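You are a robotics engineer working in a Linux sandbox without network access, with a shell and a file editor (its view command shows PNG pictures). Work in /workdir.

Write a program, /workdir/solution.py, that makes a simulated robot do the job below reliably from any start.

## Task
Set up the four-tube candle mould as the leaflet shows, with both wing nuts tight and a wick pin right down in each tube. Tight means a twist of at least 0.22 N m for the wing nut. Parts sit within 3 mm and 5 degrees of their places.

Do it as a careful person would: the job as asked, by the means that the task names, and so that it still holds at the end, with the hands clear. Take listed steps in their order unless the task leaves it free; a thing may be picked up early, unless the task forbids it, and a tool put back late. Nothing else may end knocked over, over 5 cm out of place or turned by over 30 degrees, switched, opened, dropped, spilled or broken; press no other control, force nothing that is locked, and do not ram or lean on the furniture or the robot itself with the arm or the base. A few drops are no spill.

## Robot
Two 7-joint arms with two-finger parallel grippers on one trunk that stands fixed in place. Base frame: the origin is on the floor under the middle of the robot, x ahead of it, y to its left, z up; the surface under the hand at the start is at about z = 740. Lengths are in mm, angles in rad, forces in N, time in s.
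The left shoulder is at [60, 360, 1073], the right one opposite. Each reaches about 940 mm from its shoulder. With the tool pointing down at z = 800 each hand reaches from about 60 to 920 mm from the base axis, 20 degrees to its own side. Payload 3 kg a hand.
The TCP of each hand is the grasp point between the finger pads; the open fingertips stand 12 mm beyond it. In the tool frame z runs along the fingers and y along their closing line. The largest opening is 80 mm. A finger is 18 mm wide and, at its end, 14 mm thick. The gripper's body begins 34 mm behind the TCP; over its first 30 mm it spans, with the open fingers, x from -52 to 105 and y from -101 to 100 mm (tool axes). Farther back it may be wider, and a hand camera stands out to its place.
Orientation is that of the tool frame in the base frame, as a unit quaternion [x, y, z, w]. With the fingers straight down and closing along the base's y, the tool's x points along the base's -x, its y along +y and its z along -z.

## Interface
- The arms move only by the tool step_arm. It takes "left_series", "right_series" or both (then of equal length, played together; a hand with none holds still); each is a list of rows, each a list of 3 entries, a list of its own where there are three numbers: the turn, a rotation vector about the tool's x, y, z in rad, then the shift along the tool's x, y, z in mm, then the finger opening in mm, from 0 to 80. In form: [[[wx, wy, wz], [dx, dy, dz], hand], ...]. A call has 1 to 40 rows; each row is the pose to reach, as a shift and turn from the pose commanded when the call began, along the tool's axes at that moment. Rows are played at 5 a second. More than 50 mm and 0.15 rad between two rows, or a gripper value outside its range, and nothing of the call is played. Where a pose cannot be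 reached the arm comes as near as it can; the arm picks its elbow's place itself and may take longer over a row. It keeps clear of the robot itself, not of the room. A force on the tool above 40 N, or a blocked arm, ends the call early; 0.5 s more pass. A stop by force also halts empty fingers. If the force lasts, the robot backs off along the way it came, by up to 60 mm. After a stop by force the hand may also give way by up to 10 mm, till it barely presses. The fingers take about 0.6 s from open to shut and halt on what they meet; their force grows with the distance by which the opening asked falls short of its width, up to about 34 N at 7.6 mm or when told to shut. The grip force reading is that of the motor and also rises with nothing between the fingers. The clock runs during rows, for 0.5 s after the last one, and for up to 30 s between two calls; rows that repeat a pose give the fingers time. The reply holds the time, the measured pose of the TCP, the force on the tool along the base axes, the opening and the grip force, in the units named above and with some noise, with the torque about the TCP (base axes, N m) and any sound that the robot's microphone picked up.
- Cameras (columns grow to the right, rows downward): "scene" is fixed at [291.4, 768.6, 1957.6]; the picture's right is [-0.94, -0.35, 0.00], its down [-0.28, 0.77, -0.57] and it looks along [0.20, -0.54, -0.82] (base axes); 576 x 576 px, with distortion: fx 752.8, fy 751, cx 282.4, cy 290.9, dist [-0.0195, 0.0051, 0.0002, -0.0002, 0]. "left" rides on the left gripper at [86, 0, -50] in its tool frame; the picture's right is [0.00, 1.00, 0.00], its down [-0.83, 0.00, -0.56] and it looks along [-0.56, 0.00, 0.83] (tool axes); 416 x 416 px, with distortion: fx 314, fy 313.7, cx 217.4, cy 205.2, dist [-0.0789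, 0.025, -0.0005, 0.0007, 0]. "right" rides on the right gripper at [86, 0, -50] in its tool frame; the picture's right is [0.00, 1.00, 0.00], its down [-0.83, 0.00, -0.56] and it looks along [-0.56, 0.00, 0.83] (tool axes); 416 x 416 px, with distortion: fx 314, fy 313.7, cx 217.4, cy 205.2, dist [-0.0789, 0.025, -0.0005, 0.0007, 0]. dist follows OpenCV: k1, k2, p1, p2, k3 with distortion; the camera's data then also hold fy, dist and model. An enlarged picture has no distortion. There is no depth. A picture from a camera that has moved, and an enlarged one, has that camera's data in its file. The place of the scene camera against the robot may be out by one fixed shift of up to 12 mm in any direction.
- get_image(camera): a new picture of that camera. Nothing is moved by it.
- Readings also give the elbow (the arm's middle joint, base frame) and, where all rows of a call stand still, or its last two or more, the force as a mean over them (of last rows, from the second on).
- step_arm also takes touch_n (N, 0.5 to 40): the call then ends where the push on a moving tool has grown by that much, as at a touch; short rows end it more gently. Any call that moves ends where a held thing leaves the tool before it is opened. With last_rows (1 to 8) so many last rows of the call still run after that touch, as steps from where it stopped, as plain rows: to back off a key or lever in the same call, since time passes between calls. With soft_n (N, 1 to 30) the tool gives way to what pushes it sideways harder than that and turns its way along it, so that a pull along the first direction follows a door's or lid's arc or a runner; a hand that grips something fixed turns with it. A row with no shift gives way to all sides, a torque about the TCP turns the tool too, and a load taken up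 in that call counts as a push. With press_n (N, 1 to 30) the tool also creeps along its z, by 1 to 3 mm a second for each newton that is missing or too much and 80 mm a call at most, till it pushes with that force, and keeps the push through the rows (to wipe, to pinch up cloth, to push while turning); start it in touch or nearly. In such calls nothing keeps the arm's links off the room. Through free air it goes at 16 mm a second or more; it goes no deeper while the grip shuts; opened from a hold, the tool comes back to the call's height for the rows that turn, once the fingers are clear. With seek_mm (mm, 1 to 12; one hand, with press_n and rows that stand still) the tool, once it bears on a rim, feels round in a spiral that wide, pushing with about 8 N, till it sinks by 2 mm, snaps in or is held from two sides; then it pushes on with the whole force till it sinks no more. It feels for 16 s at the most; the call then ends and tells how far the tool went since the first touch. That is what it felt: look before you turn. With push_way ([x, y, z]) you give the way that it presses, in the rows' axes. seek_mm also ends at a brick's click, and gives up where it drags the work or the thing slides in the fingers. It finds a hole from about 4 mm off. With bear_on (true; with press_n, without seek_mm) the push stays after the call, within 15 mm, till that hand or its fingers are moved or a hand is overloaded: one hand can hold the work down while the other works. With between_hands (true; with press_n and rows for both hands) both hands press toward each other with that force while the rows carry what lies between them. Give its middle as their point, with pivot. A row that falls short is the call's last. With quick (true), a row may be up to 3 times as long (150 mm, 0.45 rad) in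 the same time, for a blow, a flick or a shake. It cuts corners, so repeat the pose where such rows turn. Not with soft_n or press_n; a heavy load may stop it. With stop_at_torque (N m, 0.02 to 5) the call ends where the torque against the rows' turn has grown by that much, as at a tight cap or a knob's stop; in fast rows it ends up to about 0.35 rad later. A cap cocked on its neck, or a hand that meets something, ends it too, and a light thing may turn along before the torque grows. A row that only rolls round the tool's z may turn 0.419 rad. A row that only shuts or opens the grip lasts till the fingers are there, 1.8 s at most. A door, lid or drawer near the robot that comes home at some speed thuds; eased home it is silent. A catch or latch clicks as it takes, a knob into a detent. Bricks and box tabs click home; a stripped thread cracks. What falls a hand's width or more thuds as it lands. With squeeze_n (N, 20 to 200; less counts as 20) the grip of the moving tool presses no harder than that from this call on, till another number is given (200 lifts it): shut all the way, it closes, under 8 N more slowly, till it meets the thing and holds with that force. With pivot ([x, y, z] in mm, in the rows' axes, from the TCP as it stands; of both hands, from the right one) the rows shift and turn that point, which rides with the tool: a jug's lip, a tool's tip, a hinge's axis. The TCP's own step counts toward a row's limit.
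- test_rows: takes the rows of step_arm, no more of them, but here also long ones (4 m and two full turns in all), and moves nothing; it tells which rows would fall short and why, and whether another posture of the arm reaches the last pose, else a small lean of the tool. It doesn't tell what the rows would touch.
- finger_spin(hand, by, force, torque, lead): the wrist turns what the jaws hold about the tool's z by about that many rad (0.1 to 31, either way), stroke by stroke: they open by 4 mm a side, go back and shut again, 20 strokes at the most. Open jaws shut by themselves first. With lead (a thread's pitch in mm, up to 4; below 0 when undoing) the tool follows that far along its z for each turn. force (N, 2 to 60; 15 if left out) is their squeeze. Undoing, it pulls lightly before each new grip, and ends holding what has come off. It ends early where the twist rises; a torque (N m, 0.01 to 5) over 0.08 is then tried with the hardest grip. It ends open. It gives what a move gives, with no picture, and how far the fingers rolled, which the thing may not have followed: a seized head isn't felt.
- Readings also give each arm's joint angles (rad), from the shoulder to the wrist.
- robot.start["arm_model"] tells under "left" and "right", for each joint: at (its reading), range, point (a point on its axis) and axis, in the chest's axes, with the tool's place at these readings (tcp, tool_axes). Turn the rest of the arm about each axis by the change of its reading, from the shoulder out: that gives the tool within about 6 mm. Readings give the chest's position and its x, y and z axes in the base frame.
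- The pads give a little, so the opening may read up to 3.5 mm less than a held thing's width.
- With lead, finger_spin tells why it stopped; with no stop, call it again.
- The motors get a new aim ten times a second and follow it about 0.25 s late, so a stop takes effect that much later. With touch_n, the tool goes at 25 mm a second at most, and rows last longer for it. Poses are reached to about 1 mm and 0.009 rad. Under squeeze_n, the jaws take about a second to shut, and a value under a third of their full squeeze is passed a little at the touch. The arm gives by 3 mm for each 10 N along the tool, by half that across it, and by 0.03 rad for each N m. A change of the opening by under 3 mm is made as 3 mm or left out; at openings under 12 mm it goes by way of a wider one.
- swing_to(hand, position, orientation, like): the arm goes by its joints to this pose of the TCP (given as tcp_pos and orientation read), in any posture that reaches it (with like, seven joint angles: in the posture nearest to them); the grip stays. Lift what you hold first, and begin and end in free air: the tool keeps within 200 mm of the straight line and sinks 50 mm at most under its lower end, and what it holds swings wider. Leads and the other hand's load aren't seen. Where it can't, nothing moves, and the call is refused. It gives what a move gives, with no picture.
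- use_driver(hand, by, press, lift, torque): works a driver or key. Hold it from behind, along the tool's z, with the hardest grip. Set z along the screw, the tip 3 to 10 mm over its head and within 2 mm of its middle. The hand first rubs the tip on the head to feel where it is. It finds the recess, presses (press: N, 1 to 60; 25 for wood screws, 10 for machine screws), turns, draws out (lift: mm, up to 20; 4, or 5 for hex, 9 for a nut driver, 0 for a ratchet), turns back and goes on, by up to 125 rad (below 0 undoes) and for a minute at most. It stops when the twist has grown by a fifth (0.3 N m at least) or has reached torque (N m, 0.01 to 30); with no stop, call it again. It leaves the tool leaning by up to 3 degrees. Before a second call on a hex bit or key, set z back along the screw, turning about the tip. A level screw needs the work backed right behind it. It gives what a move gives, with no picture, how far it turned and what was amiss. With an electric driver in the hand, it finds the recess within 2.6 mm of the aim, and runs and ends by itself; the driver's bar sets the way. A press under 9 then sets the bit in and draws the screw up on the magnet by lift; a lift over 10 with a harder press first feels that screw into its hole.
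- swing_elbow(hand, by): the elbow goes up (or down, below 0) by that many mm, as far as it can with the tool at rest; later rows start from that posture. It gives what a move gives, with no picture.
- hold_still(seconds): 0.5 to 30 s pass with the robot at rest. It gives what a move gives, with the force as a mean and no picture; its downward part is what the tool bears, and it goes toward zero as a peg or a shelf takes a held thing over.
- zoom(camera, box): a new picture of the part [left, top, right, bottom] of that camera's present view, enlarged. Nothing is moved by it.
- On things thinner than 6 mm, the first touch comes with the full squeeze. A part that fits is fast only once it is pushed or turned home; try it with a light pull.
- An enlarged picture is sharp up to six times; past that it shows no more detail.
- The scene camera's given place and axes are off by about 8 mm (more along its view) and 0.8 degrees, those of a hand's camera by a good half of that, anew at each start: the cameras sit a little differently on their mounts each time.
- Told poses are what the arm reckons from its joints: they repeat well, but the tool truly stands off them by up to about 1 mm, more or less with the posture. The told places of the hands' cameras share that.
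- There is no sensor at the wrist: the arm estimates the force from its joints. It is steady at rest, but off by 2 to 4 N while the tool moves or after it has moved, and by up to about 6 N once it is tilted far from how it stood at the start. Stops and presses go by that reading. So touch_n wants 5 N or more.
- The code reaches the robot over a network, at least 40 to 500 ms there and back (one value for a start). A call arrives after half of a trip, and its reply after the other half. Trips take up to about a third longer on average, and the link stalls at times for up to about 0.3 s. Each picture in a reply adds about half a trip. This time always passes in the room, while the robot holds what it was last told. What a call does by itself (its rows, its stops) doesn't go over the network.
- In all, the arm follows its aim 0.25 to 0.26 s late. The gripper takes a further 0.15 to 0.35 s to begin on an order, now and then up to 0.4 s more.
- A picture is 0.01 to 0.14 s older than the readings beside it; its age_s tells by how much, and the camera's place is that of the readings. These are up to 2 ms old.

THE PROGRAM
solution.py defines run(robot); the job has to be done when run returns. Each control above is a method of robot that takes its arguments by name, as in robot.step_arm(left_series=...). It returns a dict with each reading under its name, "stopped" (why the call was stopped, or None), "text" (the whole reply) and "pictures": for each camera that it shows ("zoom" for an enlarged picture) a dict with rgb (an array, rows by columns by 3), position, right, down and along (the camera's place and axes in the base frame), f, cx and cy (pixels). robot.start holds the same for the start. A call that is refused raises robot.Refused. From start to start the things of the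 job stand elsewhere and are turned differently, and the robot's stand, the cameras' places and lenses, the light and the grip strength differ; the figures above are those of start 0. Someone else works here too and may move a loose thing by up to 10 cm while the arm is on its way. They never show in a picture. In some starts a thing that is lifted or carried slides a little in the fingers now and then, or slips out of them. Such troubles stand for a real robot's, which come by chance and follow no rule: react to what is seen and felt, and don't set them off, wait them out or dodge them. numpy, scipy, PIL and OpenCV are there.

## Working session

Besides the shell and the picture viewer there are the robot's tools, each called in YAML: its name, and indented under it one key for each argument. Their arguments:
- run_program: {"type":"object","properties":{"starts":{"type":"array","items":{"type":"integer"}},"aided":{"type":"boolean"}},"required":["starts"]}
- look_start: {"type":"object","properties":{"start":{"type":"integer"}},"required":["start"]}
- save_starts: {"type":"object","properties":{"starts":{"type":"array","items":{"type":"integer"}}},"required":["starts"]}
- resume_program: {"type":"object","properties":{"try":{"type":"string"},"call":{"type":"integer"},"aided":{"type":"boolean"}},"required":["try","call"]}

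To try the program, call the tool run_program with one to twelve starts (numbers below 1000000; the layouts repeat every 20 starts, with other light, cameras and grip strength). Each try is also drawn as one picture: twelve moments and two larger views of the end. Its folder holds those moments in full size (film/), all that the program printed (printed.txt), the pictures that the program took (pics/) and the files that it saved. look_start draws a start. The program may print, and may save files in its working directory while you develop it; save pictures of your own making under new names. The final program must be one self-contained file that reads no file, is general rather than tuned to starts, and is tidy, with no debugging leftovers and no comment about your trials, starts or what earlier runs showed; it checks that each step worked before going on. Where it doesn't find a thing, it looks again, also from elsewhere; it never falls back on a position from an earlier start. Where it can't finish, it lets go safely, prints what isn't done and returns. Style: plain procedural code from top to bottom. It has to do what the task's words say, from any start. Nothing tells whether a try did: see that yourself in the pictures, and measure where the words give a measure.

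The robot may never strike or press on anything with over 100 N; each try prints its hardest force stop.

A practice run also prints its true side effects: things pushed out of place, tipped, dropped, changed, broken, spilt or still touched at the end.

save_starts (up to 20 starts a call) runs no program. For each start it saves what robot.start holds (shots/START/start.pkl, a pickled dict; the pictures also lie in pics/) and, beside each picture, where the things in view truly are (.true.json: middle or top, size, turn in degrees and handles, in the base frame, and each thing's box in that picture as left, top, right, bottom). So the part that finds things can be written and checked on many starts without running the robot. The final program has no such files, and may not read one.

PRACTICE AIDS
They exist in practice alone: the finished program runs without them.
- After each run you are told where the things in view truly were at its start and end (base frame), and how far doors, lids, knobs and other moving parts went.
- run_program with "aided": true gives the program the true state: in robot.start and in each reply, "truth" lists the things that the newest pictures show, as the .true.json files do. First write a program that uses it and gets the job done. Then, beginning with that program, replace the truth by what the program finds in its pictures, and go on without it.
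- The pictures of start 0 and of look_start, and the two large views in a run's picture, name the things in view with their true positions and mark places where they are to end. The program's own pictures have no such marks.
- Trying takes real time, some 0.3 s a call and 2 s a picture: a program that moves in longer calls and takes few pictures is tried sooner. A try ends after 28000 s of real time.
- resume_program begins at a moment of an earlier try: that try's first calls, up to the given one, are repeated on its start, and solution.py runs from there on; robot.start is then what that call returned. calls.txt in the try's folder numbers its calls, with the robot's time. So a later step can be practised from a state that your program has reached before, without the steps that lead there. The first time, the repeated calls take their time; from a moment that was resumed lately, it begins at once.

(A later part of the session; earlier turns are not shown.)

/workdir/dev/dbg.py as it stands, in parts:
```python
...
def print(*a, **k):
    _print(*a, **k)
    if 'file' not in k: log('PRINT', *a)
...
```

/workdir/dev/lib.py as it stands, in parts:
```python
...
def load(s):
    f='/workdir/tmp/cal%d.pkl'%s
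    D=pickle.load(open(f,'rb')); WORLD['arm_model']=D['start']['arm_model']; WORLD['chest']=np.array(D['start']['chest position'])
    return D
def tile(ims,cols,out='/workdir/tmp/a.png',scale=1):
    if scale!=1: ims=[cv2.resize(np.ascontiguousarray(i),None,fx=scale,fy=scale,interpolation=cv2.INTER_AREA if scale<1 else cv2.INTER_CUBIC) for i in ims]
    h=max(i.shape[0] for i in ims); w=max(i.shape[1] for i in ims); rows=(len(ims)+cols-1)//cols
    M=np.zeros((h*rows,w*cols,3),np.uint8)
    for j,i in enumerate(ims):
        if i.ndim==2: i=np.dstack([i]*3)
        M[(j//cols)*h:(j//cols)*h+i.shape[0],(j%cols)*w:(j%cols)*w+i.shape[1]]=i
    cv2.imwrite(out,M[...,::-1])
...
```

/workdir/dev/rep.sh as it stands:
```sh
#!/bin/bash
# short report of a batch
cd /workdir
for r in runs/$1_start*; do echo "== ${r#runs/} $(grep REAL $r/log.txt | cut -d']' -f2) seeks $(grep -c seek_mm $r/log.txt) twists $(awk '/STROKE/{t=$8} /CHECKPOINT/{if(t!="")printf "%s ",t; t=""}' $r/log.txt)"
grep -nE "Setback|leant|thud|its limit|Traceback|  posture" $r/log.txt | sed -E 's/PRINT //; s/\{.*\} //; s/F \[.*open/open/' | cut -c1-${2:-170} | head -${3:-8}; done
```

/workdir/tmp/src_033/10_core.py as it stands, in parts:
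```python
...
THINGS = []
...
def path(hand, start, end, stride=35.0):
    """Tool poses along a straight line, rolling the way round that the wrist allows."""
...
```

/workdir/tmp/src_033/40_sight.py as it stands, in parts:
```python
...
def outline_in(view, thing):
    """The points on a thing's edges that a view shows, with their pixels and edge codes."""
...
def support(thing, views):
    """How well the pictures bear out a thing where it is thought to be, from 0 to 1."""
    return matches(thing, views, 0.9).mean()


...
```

```bash
cd /workdir; dev/rep.sh 033 150 3; grep -h PINCHECK runs/033_*/log.txt; sed -n '/CHECKPOINT pin/,$p' runs/033_start148/log.txt | grep -vE "swing_to|NO ROUTE" | cut -c1-175 | head -150
```

```text
== 033_start144  REAL 2621 s, cpu 474 s seeks 2 twists 0.59 0.65 
298:[404 895] Setback: the right hand did not get through (stopped in row 6 (right hand): the held thing left the tool; the commanded pose is now the 
== 033_start145  REAL 2620 s, cpu 463 s seeks 1 twists 0.60 0.48 
142:[181 416] Setback: the tube does not sit right
== 033_start147  REAL 2590 s, cpu 438 s seeks 0 twists 0.42 0.55 
== 033_start148  REAL 5001 s, cpu 1589 s seeks 1 twists 0.56 0.40 
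68:[90 234]    posture left [425.5 320.1 796.3] [-0.02  0.24 -0.1   2.69 -1.57  0.01 -1.43] [ 0.34  0.25  0.    2.84  0.76 -0.17 -3.3 ]
416:[564 1162] Setback: the pin is no longer where it was seen
585:[791 1836] Setback: the pin did not find its way into the former
== 033_start150  REAL 2623 s, cpu 523 s seeks 0 twists 0.40 0.39 
== 033_start154  REAL 3113 s, cpu 627 s seeks 0 twists 0.63 0.52 
== 033_start156  REAL 2558 s, cpu 504 s seeks 2 twists 0.56 0.47 
65:[87 203]    posture left [462.4 317.2 807.5] [-0.05  0.22  0.2   2.8   0.26 -0.09 -0.38] None
69:[91 209]    posture left [462.5 318.  796. ] [-0.06  0.27  0.2   2.79  0.25 -0.11 -0.38] [-0.05  0.28  0.    2.76 -0.61 -0.1   0.3 ]
162:[205 422] Setback: the right hand did not get through (stopped in row 6 (right hand): the held thing left the tool; the commanded pose is now the 
[648 1394] PINCHECK [-0.49 -0.79 -0.1 ] [-0.23  0.03 -0.39]
[648 1394] PINCHECK [0.28 0.84 0.37] [-0.66  0.07 -0.34]
[648 1394] PINCHECK [-0.77  1.24  0.23] [-0.34 -0.01 -0.08]
[648 1394] PINCHECK [-0.98  1.33  0.45] [-0.17  0.03 -1.58]
[680 1430] PINCHECK [1.05 0.18 0.65] [ 0.04  0.14 -0.15]
[680 1430] PINCHECK [ 0.94 -0.49  0.94] [-0.1  -0.12  0.29]
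[680 1430] PINCHECK [ 0.95 -0.51  0.63] [-0.16  0.27  0.93]
[680 1430] PINCHECK [ 0.9   1.55 -0.26] [ 0.43  0.54 -0.08]
[662 1356] PINCHECK [-0.44 -0.01 -0.49] [-0.35  0.48  0.81]
[662 1356] PINCHECK [0.71 1.43 0.28] [-0.16  0.2   1.83]
[662 1356] PINCHECK [ 0.91  1.4  -0.79] [0.56 0.27 0.79]
[662 1356] PINCHECK [-0.1  -0.14 -0.66] [-0.03 -0.19  0.47]
[656 1383] PINCHECK [-1.2   0.39  0.63] [-0.32 -0.08 -1.04]
[656 1383] PINCHECK [-1.76 -0.08  0.75] [-0.48  0.14 -0.1 ]
[656 1383] PINCHECK [-0.65  0.5   0.93] [ 0.03 -0.23 -0.02]
[656 1383] PINCHECK [-2.    1.33  0.46] [-0.07 -0.14  0.01]
[687 1699] PINCHECK [-0.32  0.75  0.04] [-0.26  0.52 -1.52]
[687 1699] PINCHECK [-0.06  0.91 -0.08] [-0.18 -0.07  0.62]
[687 1699] PINCHECK [ 0.18  0.18 -0.43] [0.3  0.21 0.13]
[687 1699] PINCHECK [-0.26 -0.25  0.32] [0.43 0.54 0.24]
[682 1353] PINCHECK [ 0.38  0.89 -0.33] [-0.33 -0.03  0.26]
[682 1353] PINCHECK [-0.33  0.06  0.61] [-0.68 -0.06  0.56]
[682 1353] PINCHECK [ 0.47 -1.29  0.88] [-0.2   0.07 -1.06]
[682 1353] PINCHECK [ 0.16 -0.98  0.81] [ 0.24  0.18 -0.65]
[528 1082] CHECKPOINT pin -78
[537 1093]   fit#131 pin  [-0.  0. -0.] [ 0.  0. -0.] sup 0.79 at [ 709.78 -347.47  747.6 ]
[537 1093] STUDY pin [ 678.62 -315.06  745.73] tilt 88 worth 0.79
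[537 1093] TAKE pin right cost 5.8 lean 15 yaw 134  open 27 [ 727.1 -365.5  756.3] to rest [486.53   6.83 880.18] tip 0
[542 1111]   fit#132 pin  [ 0.45  0.23 -1.25] [ 1.89 -2.31  0.28] sup 0.74 at [ 710.22 -347.25  746.43]
[543 1114] step_arm r {'touch_n': 8.0} pos [ 727.3 -364.8  756.3] F [0.2 0.6 1.5] M [-0.15 -0.1  -0.06] open 26.9 | 
[545 1117]   width 11.8
[551 1128]   fit#133 pin held [-4.15  0.22  4.33] [-0.46 -4.21 -0.23] sup 0.55 at [ 489.12    6.95 1026.61]
[551 1128]   fit#134 pin held [ 0.03 -0.13 -0.58] [ 0.21  0.   -0.99] sup 0.58 at [ 489.22    6.96 1026.03]
[551 1128]   fit#135 pin held [-3.53  0.17  3.63] [ 0.32 -3.15  0.01] sup 0.61 at [ 489.89    6.99 1021.09]
[552 1138] step_arm r {'touch_n': 7.0} pos [471.9   5.2 920.8] F [-1.9 -0.1  2.3] M [ 0.03  0.11 -0.36] open 11.8 | stopped in row 40 (right hand): touch
[552 1138]   let go pin [487.07   7.13 885.79] F [-1.9 -0.1  2.3]
[554 1141] TAKE pin left cost 0.6 lean 0 yaw -6  open 27 [486.53   6.83 908.18] to seat
[563 1156]   fit#136 pin  [-15.11 -11.45   1.93] [-2.28  1.53 26.16] sup 0.06 at [468.27   4.21 878.33]
[563 1156]   fit#137 pin  [-1.34  0.49  0.92] [1.06 2.72 0.19] sup 0.23 at [468.14   2.83 879.31]
[564 1162] PRINT Setback: the pin is no longer where it was seen
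[565 1164] hold_still r {'seconds': 1.5} pos [ 330.  -349.8 1329.4] F [ 0.1  0.6 -1.5] M [-0.12 -0.07 -0.03] open 21.8 | 
[582 1192] search pin 1 []
[594 1235] search pin 1 []
[610 1284] search pin 1 []
[629 1343] search pin 1 []
[649 1406] search pin 1 []
[665 1457] search pin 1 []
[679 1504] search pin 1 []
[697 1561] search pin 1 []
[715 1625] search pin 1 [([918, 480, 751], 82)]
[719 1653]   fit#138 pin  [ 0.  0. -0.] [ 0. -0.  0.] sup 0.40 at [932.11 429.64 754.54]
[719 1653] STUDY pin [940.29 471.28 739.55] tilt 71 worth 0.40
[719 1653] TAKE pin right cost 0.8 lean 1 yaw -0  open 27 [ 500.55 -353.79  903.31] to seat
[730 1676]   fit#139 pin  [-1.02 -0.59 -1.03] [-0.3   0.99  0.25] sup 0.76 at [ 500.6  -353.86  871.27]
[730 1676]   fit#140 pin  [ 0.   -0.12 -0.16] [ 0.09  0.   -0.02] sup 0.77 at [ 500.71 -353.86  871.11]
[731 1682] step_arm r {'touch_n': 8.0} pos [ 501.4 -354.1  903.4] F [-1.  -0.1  1.6] M [-0.08 -0.27 -0.12] open 27.5 | 
[733 1686]   width 11.8
[738 1696]   fit#141 pin held [-0.34 -0.39  0.63] [-0.19  1.07  0.04] sup 0.72 at [ 479.56  111.76 1031.08]
[738 1696]   fit#142 pin held [-0.02  0.    0.  ] [-0.02 -0.07  0.09] sup 0.72 at [ 479.58  111.76 1031.09]
[738 1696]   fit#143 pin held [-0.31 -0.07  0.17] [-0.09  0.27 -0.1 ] sup 0.72 at [ 479.59  111.92 1030.92]
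[738 1696]   fit#144 frame  [ 0.69 -0.62  0.02] [0.   0.   0.02] sup 0.76 at [485.5   32.15 740.02]
[740 1700]   fit#145 pin held [-0.24 -0.07 -0.07] [ 0.08 -0.08  0.04] sup 0.69 at [ 479.87  109.46 1011.61]
[740 1700]   fit#146 pin held [-0.01  0.   -0.  ] [ 0.01  0.   -0.01] sup 0.69 at [ 479.88  109.46 1011.61]
[740 1700]   fit#147 pin held [ 0.  0. -0.] [0. 0. 0.] sup 0.69 at [ 479.88  109.46 1011.61]
[740 1700]   fit#148 frame  [-0.11  0.08  0.02] [0.   0.   0.01] sup 0.78 at [485.4   32.24 740.02]
[741 1710] step_arm r {'touch_n': 7.0} pos [480.5 110.2 909. ] F [-1.3 -0.3  1.6] M [-0.11 -0.22 -0.09] open 11.8 | stopped in row 38 (right hand): touch
[741 1710]   let go pin [480.98 111.16 876.11] F [-1.3 -0.3  1.6]
[744 1714]   fit#149 pin  [ 0.53  0.25 -0.54] [ 0.37  0.29 -0.04] sup 0.63 at [480.8  110.15 876.68]
[744 1714]   fit#150 pin  [0. 0. 0.] [-0.  0. -0.] sup 0.63 at [480.8  110.15 876.68]
[744 1714] CHECKPOINT pin -26
[744 1714] TAKE pin right cost 1.2 lean 1 yaw 1  open 27 [ 447.88 -354.83  902.2 ] to seat
[750 1727]   fit#151 pin  [ 0.72 -0.19 -0.21] [ 0.06 -0.7  -0.95] sup 0.78 at [ 448.15 -354.63  870.98]
[750 1727]   fit#152 pin  [ 0.   -0.04 -0.04] [-0.01  0.    0.  ] sup 0.78 at [ 448.19 -354.62  870.94]
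[751 1734] step_arm r {'touch_n': 8.0} pos [ 447.4 -355.2  902.8] F [ 0.2 -0.1  2.4] M [-0.09  0.03 -0.06] open 26.9 | 
[753 1738]   width 11.8
[758 1746]   fit#153 pin held [-0.73 -0.35  1.01] [0.17 0.11 0.09] sup 0.66 at [ 484.24   59.31 1030.43]
[758 1746]   fit#154 pin held [-0.   -0.04 -0.04] [ 0.04 -0.02  0.05] sup 0.66 at [ 484.24   59.35 1030.39]
[758 1746]   fit#155 pin held [ 0. -0.  0.] [0. 0. 0.] sup 0.66 at [ 484.24   59.35 1030.39]
[758 1746]   fit#156 frame  [-0.04 -0.22 -0.29] [0. 0. 0.] sup 0.87 at [485.36  32.02 739.71]
[760 1750]   fit#157 pin held [-1.03 -0.    0.09] [-0.17  1.06 -0.06] sup 0.65 at [ 484.25   57.98 1010.97]
[760 1750]   fit#158 pin held [-0.   -0.02 -0.01] [ 0.06 -0.02 -0.02] sup 0.65 at [ 484.25   58.   1010.96]
[760 1750]   fit#159 pin held [-0.2   0.    0.13] [-0.    0.12 -0.  ] sup 0.64 at [ 484.24   58.12 1010.83]
[760 1750]   fit#160 frame  [ 0.11  0.2  -0.  ] [0. 0. 0.] sup 0.89 at [485.48  32.22 740.  ]
[761 1761] step_arm r {'touch_n': 7.0} pos [482.8  56.8 908.6] F [-0.1  0.8  1.8] M [-0.15 -0.01 -0.06] open 11.8 | stopped in row 37 (right hand): touch
[761 1761]   let go pin [483.09  58.86 876.07] F [-0.1  0.8  1.8]
[764 1764]   fit#161 pin  [-0.88 -0.5  -0.18] [0.5  0.35 0.42] sup 0.66 at [482.99  57.46 877.02]
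[764 1764]   fit#162 pin  [-0.    0.    0.01] [0.01 0.   0.03] sup 0.66 at [482.99  57.46 877.02]
[764 1764] CHECKPOINT pin 26
[764 1764] TAKE pin right cost 1.6 lean 1 yaw 1  open 27 [ 397.09 -353.55  902.58] to seat
[770 1780]   fit#163 pin  [ 0.56 -0.74 -0.48] [ 0.25 -0.84 -0.86] sup 0.77 at [ 396.77 -354.32  871.1 ]
[770 1780]   fit#164 pin  [-0.   -0.07 -0.09] [ 0.02 -0.01  0.01] sup 0.77 at [ 396.83 -354.33  871.01]
[771 1786] step_arm r {'touch_n': 8.0} pos [ 397.  -354.2  902.5] F [0. 1. 2.] M [-0.14 -0.18 -0.07] open 26.9 | 
[773 1790]   width 11.8
[778 1799]   fit#165 pin held [-0.66 -0.13  0.69] [ 0.26  0.44 -0.01] sup 0.71 at [ 487.58    8.02 1030.13]
[778 1799]   fit#166 pin held [ 0.   -0.03 -0.03] [ 0.02 -0.01  0.03] sup 0.71 at [ 487.58    8.05 1030.1 ]
[778 1799]   fit#167 pin held [-0.18  0.01  0.09] [ 0.01  0.15 -0.01] sup 0.71 at [ 487.57    8.14 1030.01]
[778 1799]   fit#168 frame  [-0.17 -0.3  -0.18] [ 0.    0.   -0.06] sup 0.73 at [485.33  31.92 739.82]
[780 1803]   fit#169 pin held [ 0.14  0.16 -0.24] [-0.05  0.01  0.15] sup 0.66 at [ 487.3     6.19 1010.85]
[780 1803]   fit#170 pin held [0.03 0.   0.01] [-0.01  0.08 -0.2 ] sup 0.66 at [ 487.27    6.19 1010.86]
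[780 1803]   fit#171 pin held [ 0.05 -0.   -0.01] [ 0.   -0.06  0.06] sup 0.66 at [ 487.27    6.18 1010.88]
[780 1803]   fit#172 frame  [-0.25  0.05  0.02] [ 0.  0. -0.] sup 0.76 at [485.09  31.97 740.02]
[781 1813] step_arm r {'touch_n': 7.0} pos [487.6   5.4 938.7] F [-0.8  1.1  0.3] M [-0.19 -0.12 -0.12] open 11.8 | stopped in row 30 (right hand): touch
[783 1817] step_arm r {'touch_n': 7.0} pos [486.8  12.1 935.1] F [-0.2  0.2  2.2] M [-0.16 -0.08 -0.04] open 11.8 | stopped in row 8 (right hand): touch
[785 1821] step_arm r {'touch_n': 7.0} pos [487.2  -2.  927.1] F [0.2 0.9 0.7] M [-0.09  0.06 -0.1 ] open 11.8 | stopped in row 11 (right hand): touch
[787 1825] step_arm r {'touch_n': 7.0} pos [486.2  16.6 935.4] F [ 0.1 -0.1  0.7] M [-0.11 -0.04 -0.08] open 11.8 | stopped in row 8 (right hand): touch
[789 1830] step_arm r {'touch_n': 7.0} pos [488.2  -6.6 927.8] F [1.  4.  2.1] M [-0.09  0.08 -0.07] open 11.8 | stopped in row 13 (right hand): touch
[791 1836] PRINT Setback: the pin did not find its way into the former
[792 1838] hold_still r {'seconds': 1.5} pos [ 487.4    5.5 1062.9] F [-0.5  0.1 -0.7] M [-0.17 -0.15 -0.07] open 11.8 | 
[810 1880] search pin 1 [([916, 509, 750], 76)]
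[814 1900]   fit#173 pin  [ 0. -0.  0.] [-0.  0.  0.] sup 0.45 at [922.25 557.16 760.2 ]
[814 1900] STUDY pin [932.26 514.79 748.82] tilt 75 worth 0.45
[828 1928] search pin 1 []
[841 1965] search pin 1 []
[855 2002] search pin 1 []
[874 2062] search pin 1 []
[887 2098] search pin 1 []
[903 2152] search pin 1 [([698, -325, 824], 0)]
[906 2172]   fit#174 pin held [-0.54 -0.06  0.47] [ 0.49 -0.75 -2.3 ] sup 0.64 at [ 487.22    7.61 1030.92]
[906 2172]   fit#175 pin held [-0.02 -0.08 -0.04] [ 0.04 -0.11  1.26] sup 0.65 at [ 487.22    7.7  1030.87]
[906 2172]   fit#176 pin held [ 0.18 -0.04  0.01] [-0.04 -0.48 -0.12] sup 0.64 at [ 487.23    7.79 1030.88]
[906 2172]   fit#177 frame  [0.11 0.31 0.12] [ 0.    0.   -0.05] sup 0.82 at [485.22  32.28 740.12]
[908 2177]   fit#178 pin held [ 0.17 -0.09 -0.14] [-0.17 -0.36 -0.11] sup 0.63 at [ 487.31    6.2  1011.7 ]
[908 2177]   fit#179 pin held [0.01 0.05 0.04] [-0.04 -0.05  0.17] sup 0.63 at [ 487.3     6.15 1011.74]
[908 2177]   fit#180 pin held [-0.  0.  0.] [ 0.  0. -0.] sup 0.63 at [ 487.3     6.15 1011.74]
[908 2177]   fit#181 frame  [ 0.01 -0.24 -0.03] [0. 0. 0.] sup 0.82 at [485.22  32.04 739.97]
[909 2187] step_arm r {'touch_n': 7.0} pos [486.7   5.2 924.6] F [-1.3  0.3  0.3] M [ 0.03 -0.21 -0.11] open 12.2 | stopped in row 34 (right hand): touch
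[910 2205] step_arm r {'press_n': 10, 'seek_mm': 2.5} pos [487.6   6.7 907. ] F [-3.5 -0.1  7.6] M [ 0.05  0.04 -0.11] open 11.8 | the right tool went since the first touch: [
[910 2205]   let go pin [487.72   7.67 874.53] F [-3.5 -0.1  7.6]
[913 2209]   fit#182 pin  [ 0.53  0.69 -0.27] [ 0.31  0.17 12.19] sup 0.58 at [487.68   6.54 876.89]
[913 2209]   fit#183 pin  [-0.01 -0.03 -0.05] [0.01 0.01 0.1 ] sup 0.58 at [487.68   6.58 876.85]
[913 2209] PRINT Setback: the pin does not sit right
[914 2217] hold_still r {'seconds': 1.5} pos [488.3   5.2 939.2] F [-1.3 -0.3 -1.5] M [ 0.02 -0.08 -0.11] open 20.8 | 
[914 2217] TAKE pin left cost 0.6 lean 0 yaw -74  open 27 [487.78   6.42 907.85] to seat
[923 2229]   fit#184 pin  [-1.24  0.76  0.25] [-0.11  1.13 -2.65] sup 0.35 at [486.87   7.3  877.06]
[923 2229]   fit#185 pin  [ 0.11  0.11 -0.1 ] [ 0.23 -0.29  1.22] sup 0.36 at [486.73   7.38 876.97]
[924 2234] PRINT Setback: the pin is no longer where it was seen
[925 2237] hold_still r {'seconds': 1.5} pos [ 330.5 -350.3 1329.2] F [-1.9 -1.2 -0.7] M [ 0.13 -0.17 -0.07] open 20.8 | 
[939 2256] search pin 1 []
[957 2313] search pin 1 []
[972 2359] search pin 1 []
[991 2417] search pin 2 []
[1011 2481] search pin 2 []
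[1027 2534] search pin 2 []
[1042 2575] search pin 2 []
[1060 2634] search pin 2 []
[1078 2692] search pin 2 [([916, 509, 748], 78), ([919, 480, 751], 78)]
[1082 2714]   fit#186 pin  [-0.  0. -0.] [-0. -0.  0.] sup 0.44 at [926.77 556.57 754.35]
[1082 2714] STUDY pin [934.77 513.17 745.57] tilt 79 worth 0.44
[1085 2720]   fit#187 pin  [0. 0. 0.] [ 0.  0. -0.] sup 0.35 at [934.18 429.63 769.62]
[1085 2720] STUDY pin [938.72 470.93 752.35] tilt 67 worth 0.35
[1085 2720] PRINT Setback: no pin can be brought to its seat
[1086 2726] hold_still r {'seconds': 1.5} pos [ 329.8 -349.4 1330.3] F [ 0.6 -1.8 -0.6] M [ 0.3   0.08 -0.11] open 79.7 | 
[1102 2779] search pin 2 [([919, 480, 750], 79)]
[1106 2801]   fit#188 pin  [-0.  0. -0.] [-0.  0.  0.] sup 0.30 at [943.06 425.95 764.91]
[1106 2801] STUDY pin [945.53 466.81 746.23] tilt 65 worth 0.30
[1120 2832] search pin 2 []
[1133 2871] search pin 2 []
[1147 2911] search pin 2 []
[1166 2972] search pin 2 []
[1178 3018] search pin 2 []
[1193 3071] search pin 2 []
[1205 3112] search pin 2 []
[1205 3112] PRINT Setback: no pin can be brought to its seat
[1206 3141] hold_still r {'seconds': 1.5} pos [ 411.  -273.9 1069.7] F [-1.5 -1.   1.7] M [-0.03 -0.2  -0.12] open 79.7 | 
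[1222 3186] search pin 2 []
[1235 3233] search pin 2 []
[1249 3273] search pin 2 []
[1262 3315] search pin 2 []
[1281 3375] search pin 2 []
[1288 3412] PRINT Traceback (most recent call last):
  File "solution.py", line 2126, in run
    try: _run(robot)
         ~~~~^^^^^^^
  File "solution.py", line 2041, in run
```

```bash
cd /workdir; export OMP_NUM_THREADS=1 OPENBLAS_NUM_THREADS=1; cat dev/fm.py; python3 dev/fm.py 033_start148 3 420 133 135 136 168 182 184; python3 dev/mk_find.py 033; ls tmp/find | grep 033; sed -n 125,145p src/30_parts.py
```

```text
import sys,cv2,glob,numpy as np
sys.path.insert(0,'/workdir/dev')
run=glob.glob('/workdir/runs/%s'%sys.argv[1])[0]; cols=int(sys.argv[2]); size=int(sys.argv[3]); ims=[]
for a in sys.argv[4:]:
    for k in (range(int(a.split('-')[0]),int(a.split('-')[1])+1) if '-' in a else [int(a)]):
        im=cv2.imread('%s/fits/%03d.jpg'%(run,k))
        if im is None: continue
        im=cv2.resize(im,(size,size),interpolation=cv2.INTER_AREA); cv2.putText(im,str(k),(4,18),0,0.6,(0,255,255),2); ims.append(im)
while len(ims)%cols: ims.append(ims[0]*0)
cv2.imwrite('/workdir/tmp/a.png',np.vstack([np.hstack(ims[i:i+cols]) for i in range(0,len(ims),cols)]))
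023_55_0339_nut.pkl
028_54_0339_spacer.pkl
029_76_0330_tube.pkl
030_64_0331_spacer.pkl
030_66_0337_tube.pkl
030_76_0339_trough.pkl
033_144_0421_nut.pkl
033_148_0582_pin.pkl
033_148_0594_pin.pkl
033_148_0610_pin.pkl
033_148_0629_pin.pkl
033_148_0649_pin.pkl
033_148_0665_pin.pkl
033_148_0679_pin.pkl
033_148_0697_pin.pkl
033_148_0715_pin.pkl
033_148_0810_pin.pkl
033_148_0828_pin.pkl
033_148_0841_pin.pkl
033_148_0855_pin.pkl
033_148_0874_pin.pkl
033_156_0224_trough.pkl
033_156_0636_pin.pkl
    "former": shape([lathe([(1.9, 0), (20, 0), (20, 18), (14.65, 18), (14.65, 27), (12.85, 30), (11.8, 30), (1.9, 18)],
                           "red")], 1.8),
    "tube": shape([lathe([(14.95, 0), (17, 0), (17, 110), (14.95, 110)], "steel")], 2.0),
    "trough": shape(
        [plate((-138, 138), (-28, 28), (0, 9.2), "grey", 7), plate((-107, 107), (-28, 28), (9.2, 24.6), "grey"),
         plate((-104, 104), (-25, 25), (9.2, 24.6), None)]
        + [lathe([(0, 0), (17.4, 0), (17.4, 6), (14.4, 6), (14.4, 8), (15.4, 9.2), (0, 9.2)], None, x) for x in SLOTS]
        + [lathe([(0, 0), (4.8, 0), (4.8, 8), (5.8, 9.2), (0, 9.2)], None, x) for x in STUDS], 3.0),
    "spacer": shape([lathe([(5.6, 0), (9, 0), (9, 17), (5.6, 17), (4.5, 15.9), (4.5, 1.1)], "white")], 1.2),
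    "nut": shape([lathe([(4.3, 0), (8, 0), (8, 12), (4.3, 12)], "brass"),
                  fin(WING, 3.8, "brass"), fin(WING * [-1, 1], 3.8, "brass")], 1.2),
    "pin": shape([lathe([(0, 3.4), (6.5, 3.4), (6.5, 29), (5, 31.5), (0, 31.5)], "dark"), rod(1.5, -121.5, -3.5, "any"),
                  plate((-18.8, 18.8), (-2.5, 2.5), (0, 3.4), "brass"),
                  fin([(-11, -3.5), (11, -3.5), (14, 0), (-14, 0)], 5, "brass")], 1.5),
    "block": shape([plate((-112.5, 112.5), (-23, 23), (0, 44), "wood", 4)], 4.0),
    "left tray": shape([plate((-150, 150), (-125, 125), (0, 12), "teal", 19),
                        plate((-145, 145), (-120, 120), (4, 12), None, 14)], 4.0),
    "right tray": shape([plate((-160, 160), (-125, 125), (0, 12), "teal", 19),
                         plate((-155, 155), (-120, 120), (4, 12), None, 14)], 4.0),
    "leaflet": shape([dict(plate((0, 305), (-210, 210), (-1, 0), "white"),
                           place=pose([0, 0, 4], turn([0, 1, 0], -60)))], 6.0),
```

View /workdir/tmp/a.png

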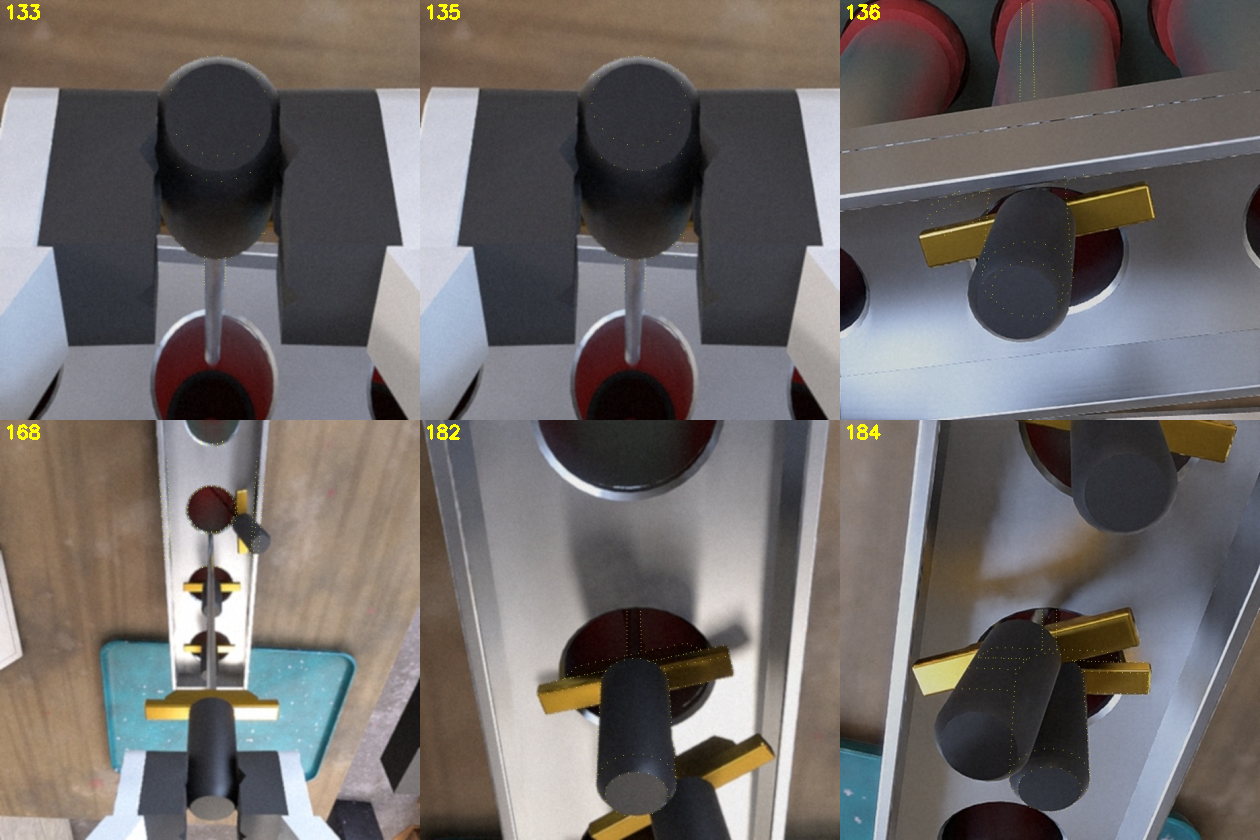

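```bash
cd /workdir; export OMP_NUM_THREADS=1 OPENBLAS_NUM_THREADS=1; cat > tmp/h1.py <<'E'
import sys; sys.path.insert(0,'dev')
from lib import *
F=pickle.load(open('runs/033_start148/fits/133.pkl','rb')); G=pickle.load(open('runs/033_start148/fits/135.pkl','rb'))
THINGS[:]=F['THINGS']; t=F['me']; v=F['views'][0]; ims=[]
def dr(v,t):
    im=cv2.resize((255*(v['rgb']/255.)**0.55).astype(np.uint8),None,fx=1.5,fy=1.5,interpolation=cv2.INTER_CUBIC)
    for p in np.rint((outline_in(v,t)[1]+.5)*1.5-.5).astype(int): cv2.circle(im,tuple(map(int,p)),1,(0,255,0),-1)
    return im
for P in (F['before'],G['me']['place']):
    t['place']=P; print(support(t,[v]), (np.linalg.inv(v['tool'])@P)[:3].T); w={k:x for k,x in v.items() if k not in('focus','reach')}; ims.append(dr(w,t))
tile(ims,2)
E
python3 tmp/h1.py; for r in runs/02[4-9]_* runs/03*; do awk -v r=${r#runs/} '/TAKE pin/{on=($0 ~ /tip 0/); l=$0; n=0} on&&/pin held/{n++; s[n]=$0} on&&/let go pin/{split(l,a," "); printf "%s lean %s | ", r, a[9]; for(i=1;i<=n;i+=2){match(s[i],/\[[^]]*\] \[[^]]*\] sup [0-9.]*/); printf "%s ", substr(s[i],RSTART,RLENGTH)}; match($0,/pin \[[^]]*\]/); print substr($0,RSTART+17,RLENGTH-17); on=0}' $r/log.txt; done | tr -s ' ' | cut -c1-200
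```

```text
0.26680972770157585 [[  0.    -1.     0.  ]
 [ -0.3   -0.    -0.96]
 [  0.96   0.    -0.3 ]
 [-21.66  -0.46  15.86]]
0.6095456148569648 [[  0.04  -0.97   0.23]
 [ -0.16  -0.23  -0.96]
 [  0.99  -0.    -0.17]
 [-31.98   0.05  20.91]]
024_start29 lean 20 | [ 0. -0. -0.] [ 0. -0. 3.32] sup 0.67 6 880.06]
024_start32 lean 40 | [0. 0. 0.] [ 0. 0. -12.67] sup 0.68 8 880.59]
024_start39 lean 40 | [ 0. -0. 0.] [ -0. 0. -12.33] sup 0.43 9 880.98]
024_start61 lean 13 | [ 0. -0. 0.] [ 0. 0. -7.54] sup 0.21 9 889.65]
024_start75 lean 44 | [ 0. 0. -0.] [-0. -0. 2.1] sup 0.43 1 880.53]
025_start40 lean 8 | [ 0.58 0.3 -0.68] [-0.85 -0.43 -0.3 ] sup 0.69 [ 0.81 -0.06 -0.56] [-0.44 0.71 0.04] sup 0.75 6 888.99]
025_start42 lean 22 | [-0.23 0.24 0.99] [-0.14 -0.26 0.38] sup 0.63 [-0.04 -0.04 0.03] [-0.16 -0.04 -0.05] sup 0.63 4 880.19]
025_start47 lean 14 | [-1.42 0.44 1.66] [ 0.16 -0.9 0.29] sup 0.76 [-0.01 -0.03 0.01] [-0.12 -0. 0.01] sup 0.77 880.95]
025_start48 lean 15 | [ 1.17 0.08 -0.41] [-1.33 -0.03 0.86] sup 0.67 [ 0.03 -0.04 -0.02] [-0.21 0.06 0.04] sup 0.74 9 880.21]
025_start52 lean 13 | [-0.96 -0.7 0.87] [-0.55 -0.77 -0.02] sup 0.66 [-0.1 -0.05 0.09] [ 0.15 -0.2 0.14] sup 0.67 6 880.86]
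025_start81 lean 14 | [-1.82 0.27 1.53] [-0.02 -0.91 0.6 ] sup 0.66 [ 0.06 -0.01 -0.03] [-0.03 0.01 -0.02] sup 0.69 3 880.67]
025_start95 lean 8 | [-1.54 -0.13 0.89] [-0.38 -1.11 -0.02] sup 0.79 [-1.25 -0.2 1.62] [ 0.05 -1.98 -0.25] sup 0.75 .33 749.5 ]
025_start95 lean 36 | [-1.55 0.87 0.79] [ 0.11 -2.77 -0.87] sup 0.61 [0.01 0.02 0.03] [-0.1 -0.24 -0.21] sup 0.61 4 880.16]
028_start115 lean 29 | [ 0.78 -0.33 0.34] [ 0.6 -1.19 0.38] sup 0.54 [-0.23 0.06 0.27] [ 0.01 -1.7 -0.1 ] sup 0.56 3 879.63]
028_start50 lean 22 | [-0.95 0.41 0.72] [-0.04 -0.5 -0.23] sup 0.66 [-0. 0. 0.01] [-0.01 0.05 -0.03] sup 0.66 1 880.43]
028_start53 lean 3 | [ 0.73 -0.36 -0.63] [ 0.39 -0.59 0.05] sup 0.70 [-0.13 -0.01 0.08] [ 0.01 -0.1 0.01] sup 0.71 889.56]
028_start57 lean 21 | [-0.01 0.66 0.69] [ 0.41 0.62 -0.09] sup 0.58 [ 0. 0. -0.] [-0. -0. -0.] sup 0.59 880.16]
028_start72 lean 11 | [ 1.19 0.43 -0.68] [ 1.13 -0.03 0.06] sup 0.68 [-0. 0. 0.] [0. 0. 0.] sup 0.68 9 880.52]
029_start63 lean 40 | [-1.5 -0.56 1.69] [-0.04 -1.39 0.45] sup 0.67 [ 0.07 -0.28 0.26] [-0.19 -1.97 0.48] sup 0.68 1 879.13]
029_start69 lean 21 | [ 1.01 0.21 -0.04] [0.02 1.06 0.3 ] sup 0.66 [ 0.01 -0. -0. ] [0.01 0.02 0.02] sup 0.66 1 880.16]
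029_start74 lean 15 | [ 1.67 -0.32 -1.67] [-0.08 -5.05 0.13] sup 0.63 [-0.02 -0.04 -0.05] [-0.37 -0.49 0.09] sup 0.62 4 879.93]
029_start79 lean 2 | [-0.4 -1.39 0.46] [-1.54 1.37 0.58] sup 0.60 [ 0.31 -0.06 -0.14] [-0.04 0.57 0.05] sup 0.60 7 880.37]
030_start60 lean 8 | [-1.35 0.11 0.76] [-0.51 -2.72 -0.22] sup 0.74 [-0.08 -0.01 0.06] [-0.1 -0.04 0.02] sup 0.75 9 879.9 ]
030_start62 lean 22 | [-0.71 0.19 0.8 ] [ 0.29 -1.24 0.15] sup 0.71 [-0.09 0.02 0.07] [ 0.01 -0.33 -0.02] sup 0.71 3 880.55]
030_start62 lean 14 | [ 3.6 -0.27 -2.67] [-0.5 -5.03 -0.18] sup 0.69 [ 0.01 -0.15 -0.07] [-0.72 -0.23 0.14] sup 0.68 879.85]
030_start63 lean 19 | [-0.79 -0.48 1.16] [ 0.21 -0.74 0.01] sup 0.63 [ 1.91 -0.12 -1.56] [-0.45 -0.57 0.15] sup 0.67 1 880.43]
030_start63 lean 28 | [-0.52 0.08 0.55] [ 0.68 -1.44 0.49] sup 0.58 [ 0.11 0.04 -0.09] [ 0.22 -0.27 0.12] sup 0.59 2 889.36]
030_start67 lean 21 | [ 0.94 0.09 -0.54] [ 0.03 -3.66 0.18] sup 0.66 [-0.08 -0. 0.24] [-0.32 1.72 0.01] sup 0.65 880.39]
031_start126 lean 44 | [-1.44 0.26 0.93] [-0.28 -0.77 -0. ] sup 0.74 [-0. 0. 0.] [-0. -0. -0.] sup 0.74 7 880.52]
031_start129 lean 21 | [-0.05 0.34 -0.09] [-0.53 -1.08 -0.11] sup 0.70 [ 0. 0. -0.] [-0. -0. -0.] sup 0.70 1 880.29]
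031_start132 lean 36 | [-0.46 0.33 1.05] [-0.08 -0.82 0.02] sup 0.64 [ 0.11 0.03 -0.04] [-0.02 -1.05 -0.18] sup 0.71 9 879.81]
031_start135 lean 42 | [-0.73 0.74 0.49] [-0.18 0.88 -0.32] sup 0.61 [-0.13 0.03 0.08] [0.14 0.24 0.11] sup 0.62 6 881.39]
032_start140 lean 11 | [0.6 0.09 0.89] [-1.44 -2.47 -0.01] sup 0.61 [-0.13 -0. 0.02] [-0.46 -0.58 -0.43] sup 0.65 8 879.85]
032_start141 lean 14 | [-1.8 -0.19 2.3 ] [ 0.31 -1.04 0.06] sup 0.65 [-0.08 0. 0.08] [ 0. -0.08 -0. ] sup 0.71 8 880.27]
032_start142 lean 36 | [-1.84 -0.29 1.94] [ 0.2 -2.06 0.2 ] sup 0.65 [ 0.13 0.02 -0.46] [-0.12 2.62 -0.05] sup 0.68 9 880. ]
032_start143 lean 30 | [-0.92 -0.1 0.13] [ 0.1 -0.95 -0.08] sup 0.58 [-0. 0. 0.] [-0. 0. -0.] sup 0.60 2 889.23]
032_start151 lean 4 | [-1.1 -0.24 0.04] [0.22 0.04 0.87] sup 0.69 [-0.83 -0.02 0.55] [-0.15 -0.3 0. ] sup 0.73 5 879.76]
032_start152 lean 1 | [-0.05 0.56 0.41] [-0.07 0.47 0.22] sup 0.73 [-0.01 0.01 0. ] [0.02 0.01 0.02] sup 0.73 9 879.91]
032_start152 lean 9 | [-0.95 0.32 0.58] [-0.19 -0.71 0.21] sup 0.77 [-0.17 0.01 0.11] [ 0.03 -0.04 -0.01] sup 0.80 7 889.62]
032_start153 lean 3 | [-1.09 0.19 1.39] [ 0.06 -0.3 -0.37] sup 0.66 [0. 0. 0.] [0. 0. 0.] sup 0.66 2 888.74]
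033_start147 lean 14 | [-2.56 0.24 3.05] [ 0.29 -4.12 -0.11] sup 0.65 [-2.13 -0.1 1.85] [ 0.19 -1.05 -0.26] sup 0.69 6 879.85]
033_start148 lean 15 | [-4.15 0.22 4.33] [-0.46 -4.21 -0.23] sup 0.55 [-3.53 0.17 3.63] [ 0.32 -3.15 0.01] sup 0.61 3 885.79]
033_start150 lean 30 | [ 1.13 0.06 -1.06] [-0.57 -2.87 0.43] sup 0.68 [-0.07 0.14 0.01] [ 0.16 0.05 -0.09] sup 0.68 6 880.8 ]
033_start154 lean 15 | [-1.7 -0.73 1.47] [-0.25 -2.46 0.09] sup 0.64 [-2.26 0.4 1.9 ] [ 1.16 -1.53 0.02] sup 0.66 3 879.83]
```

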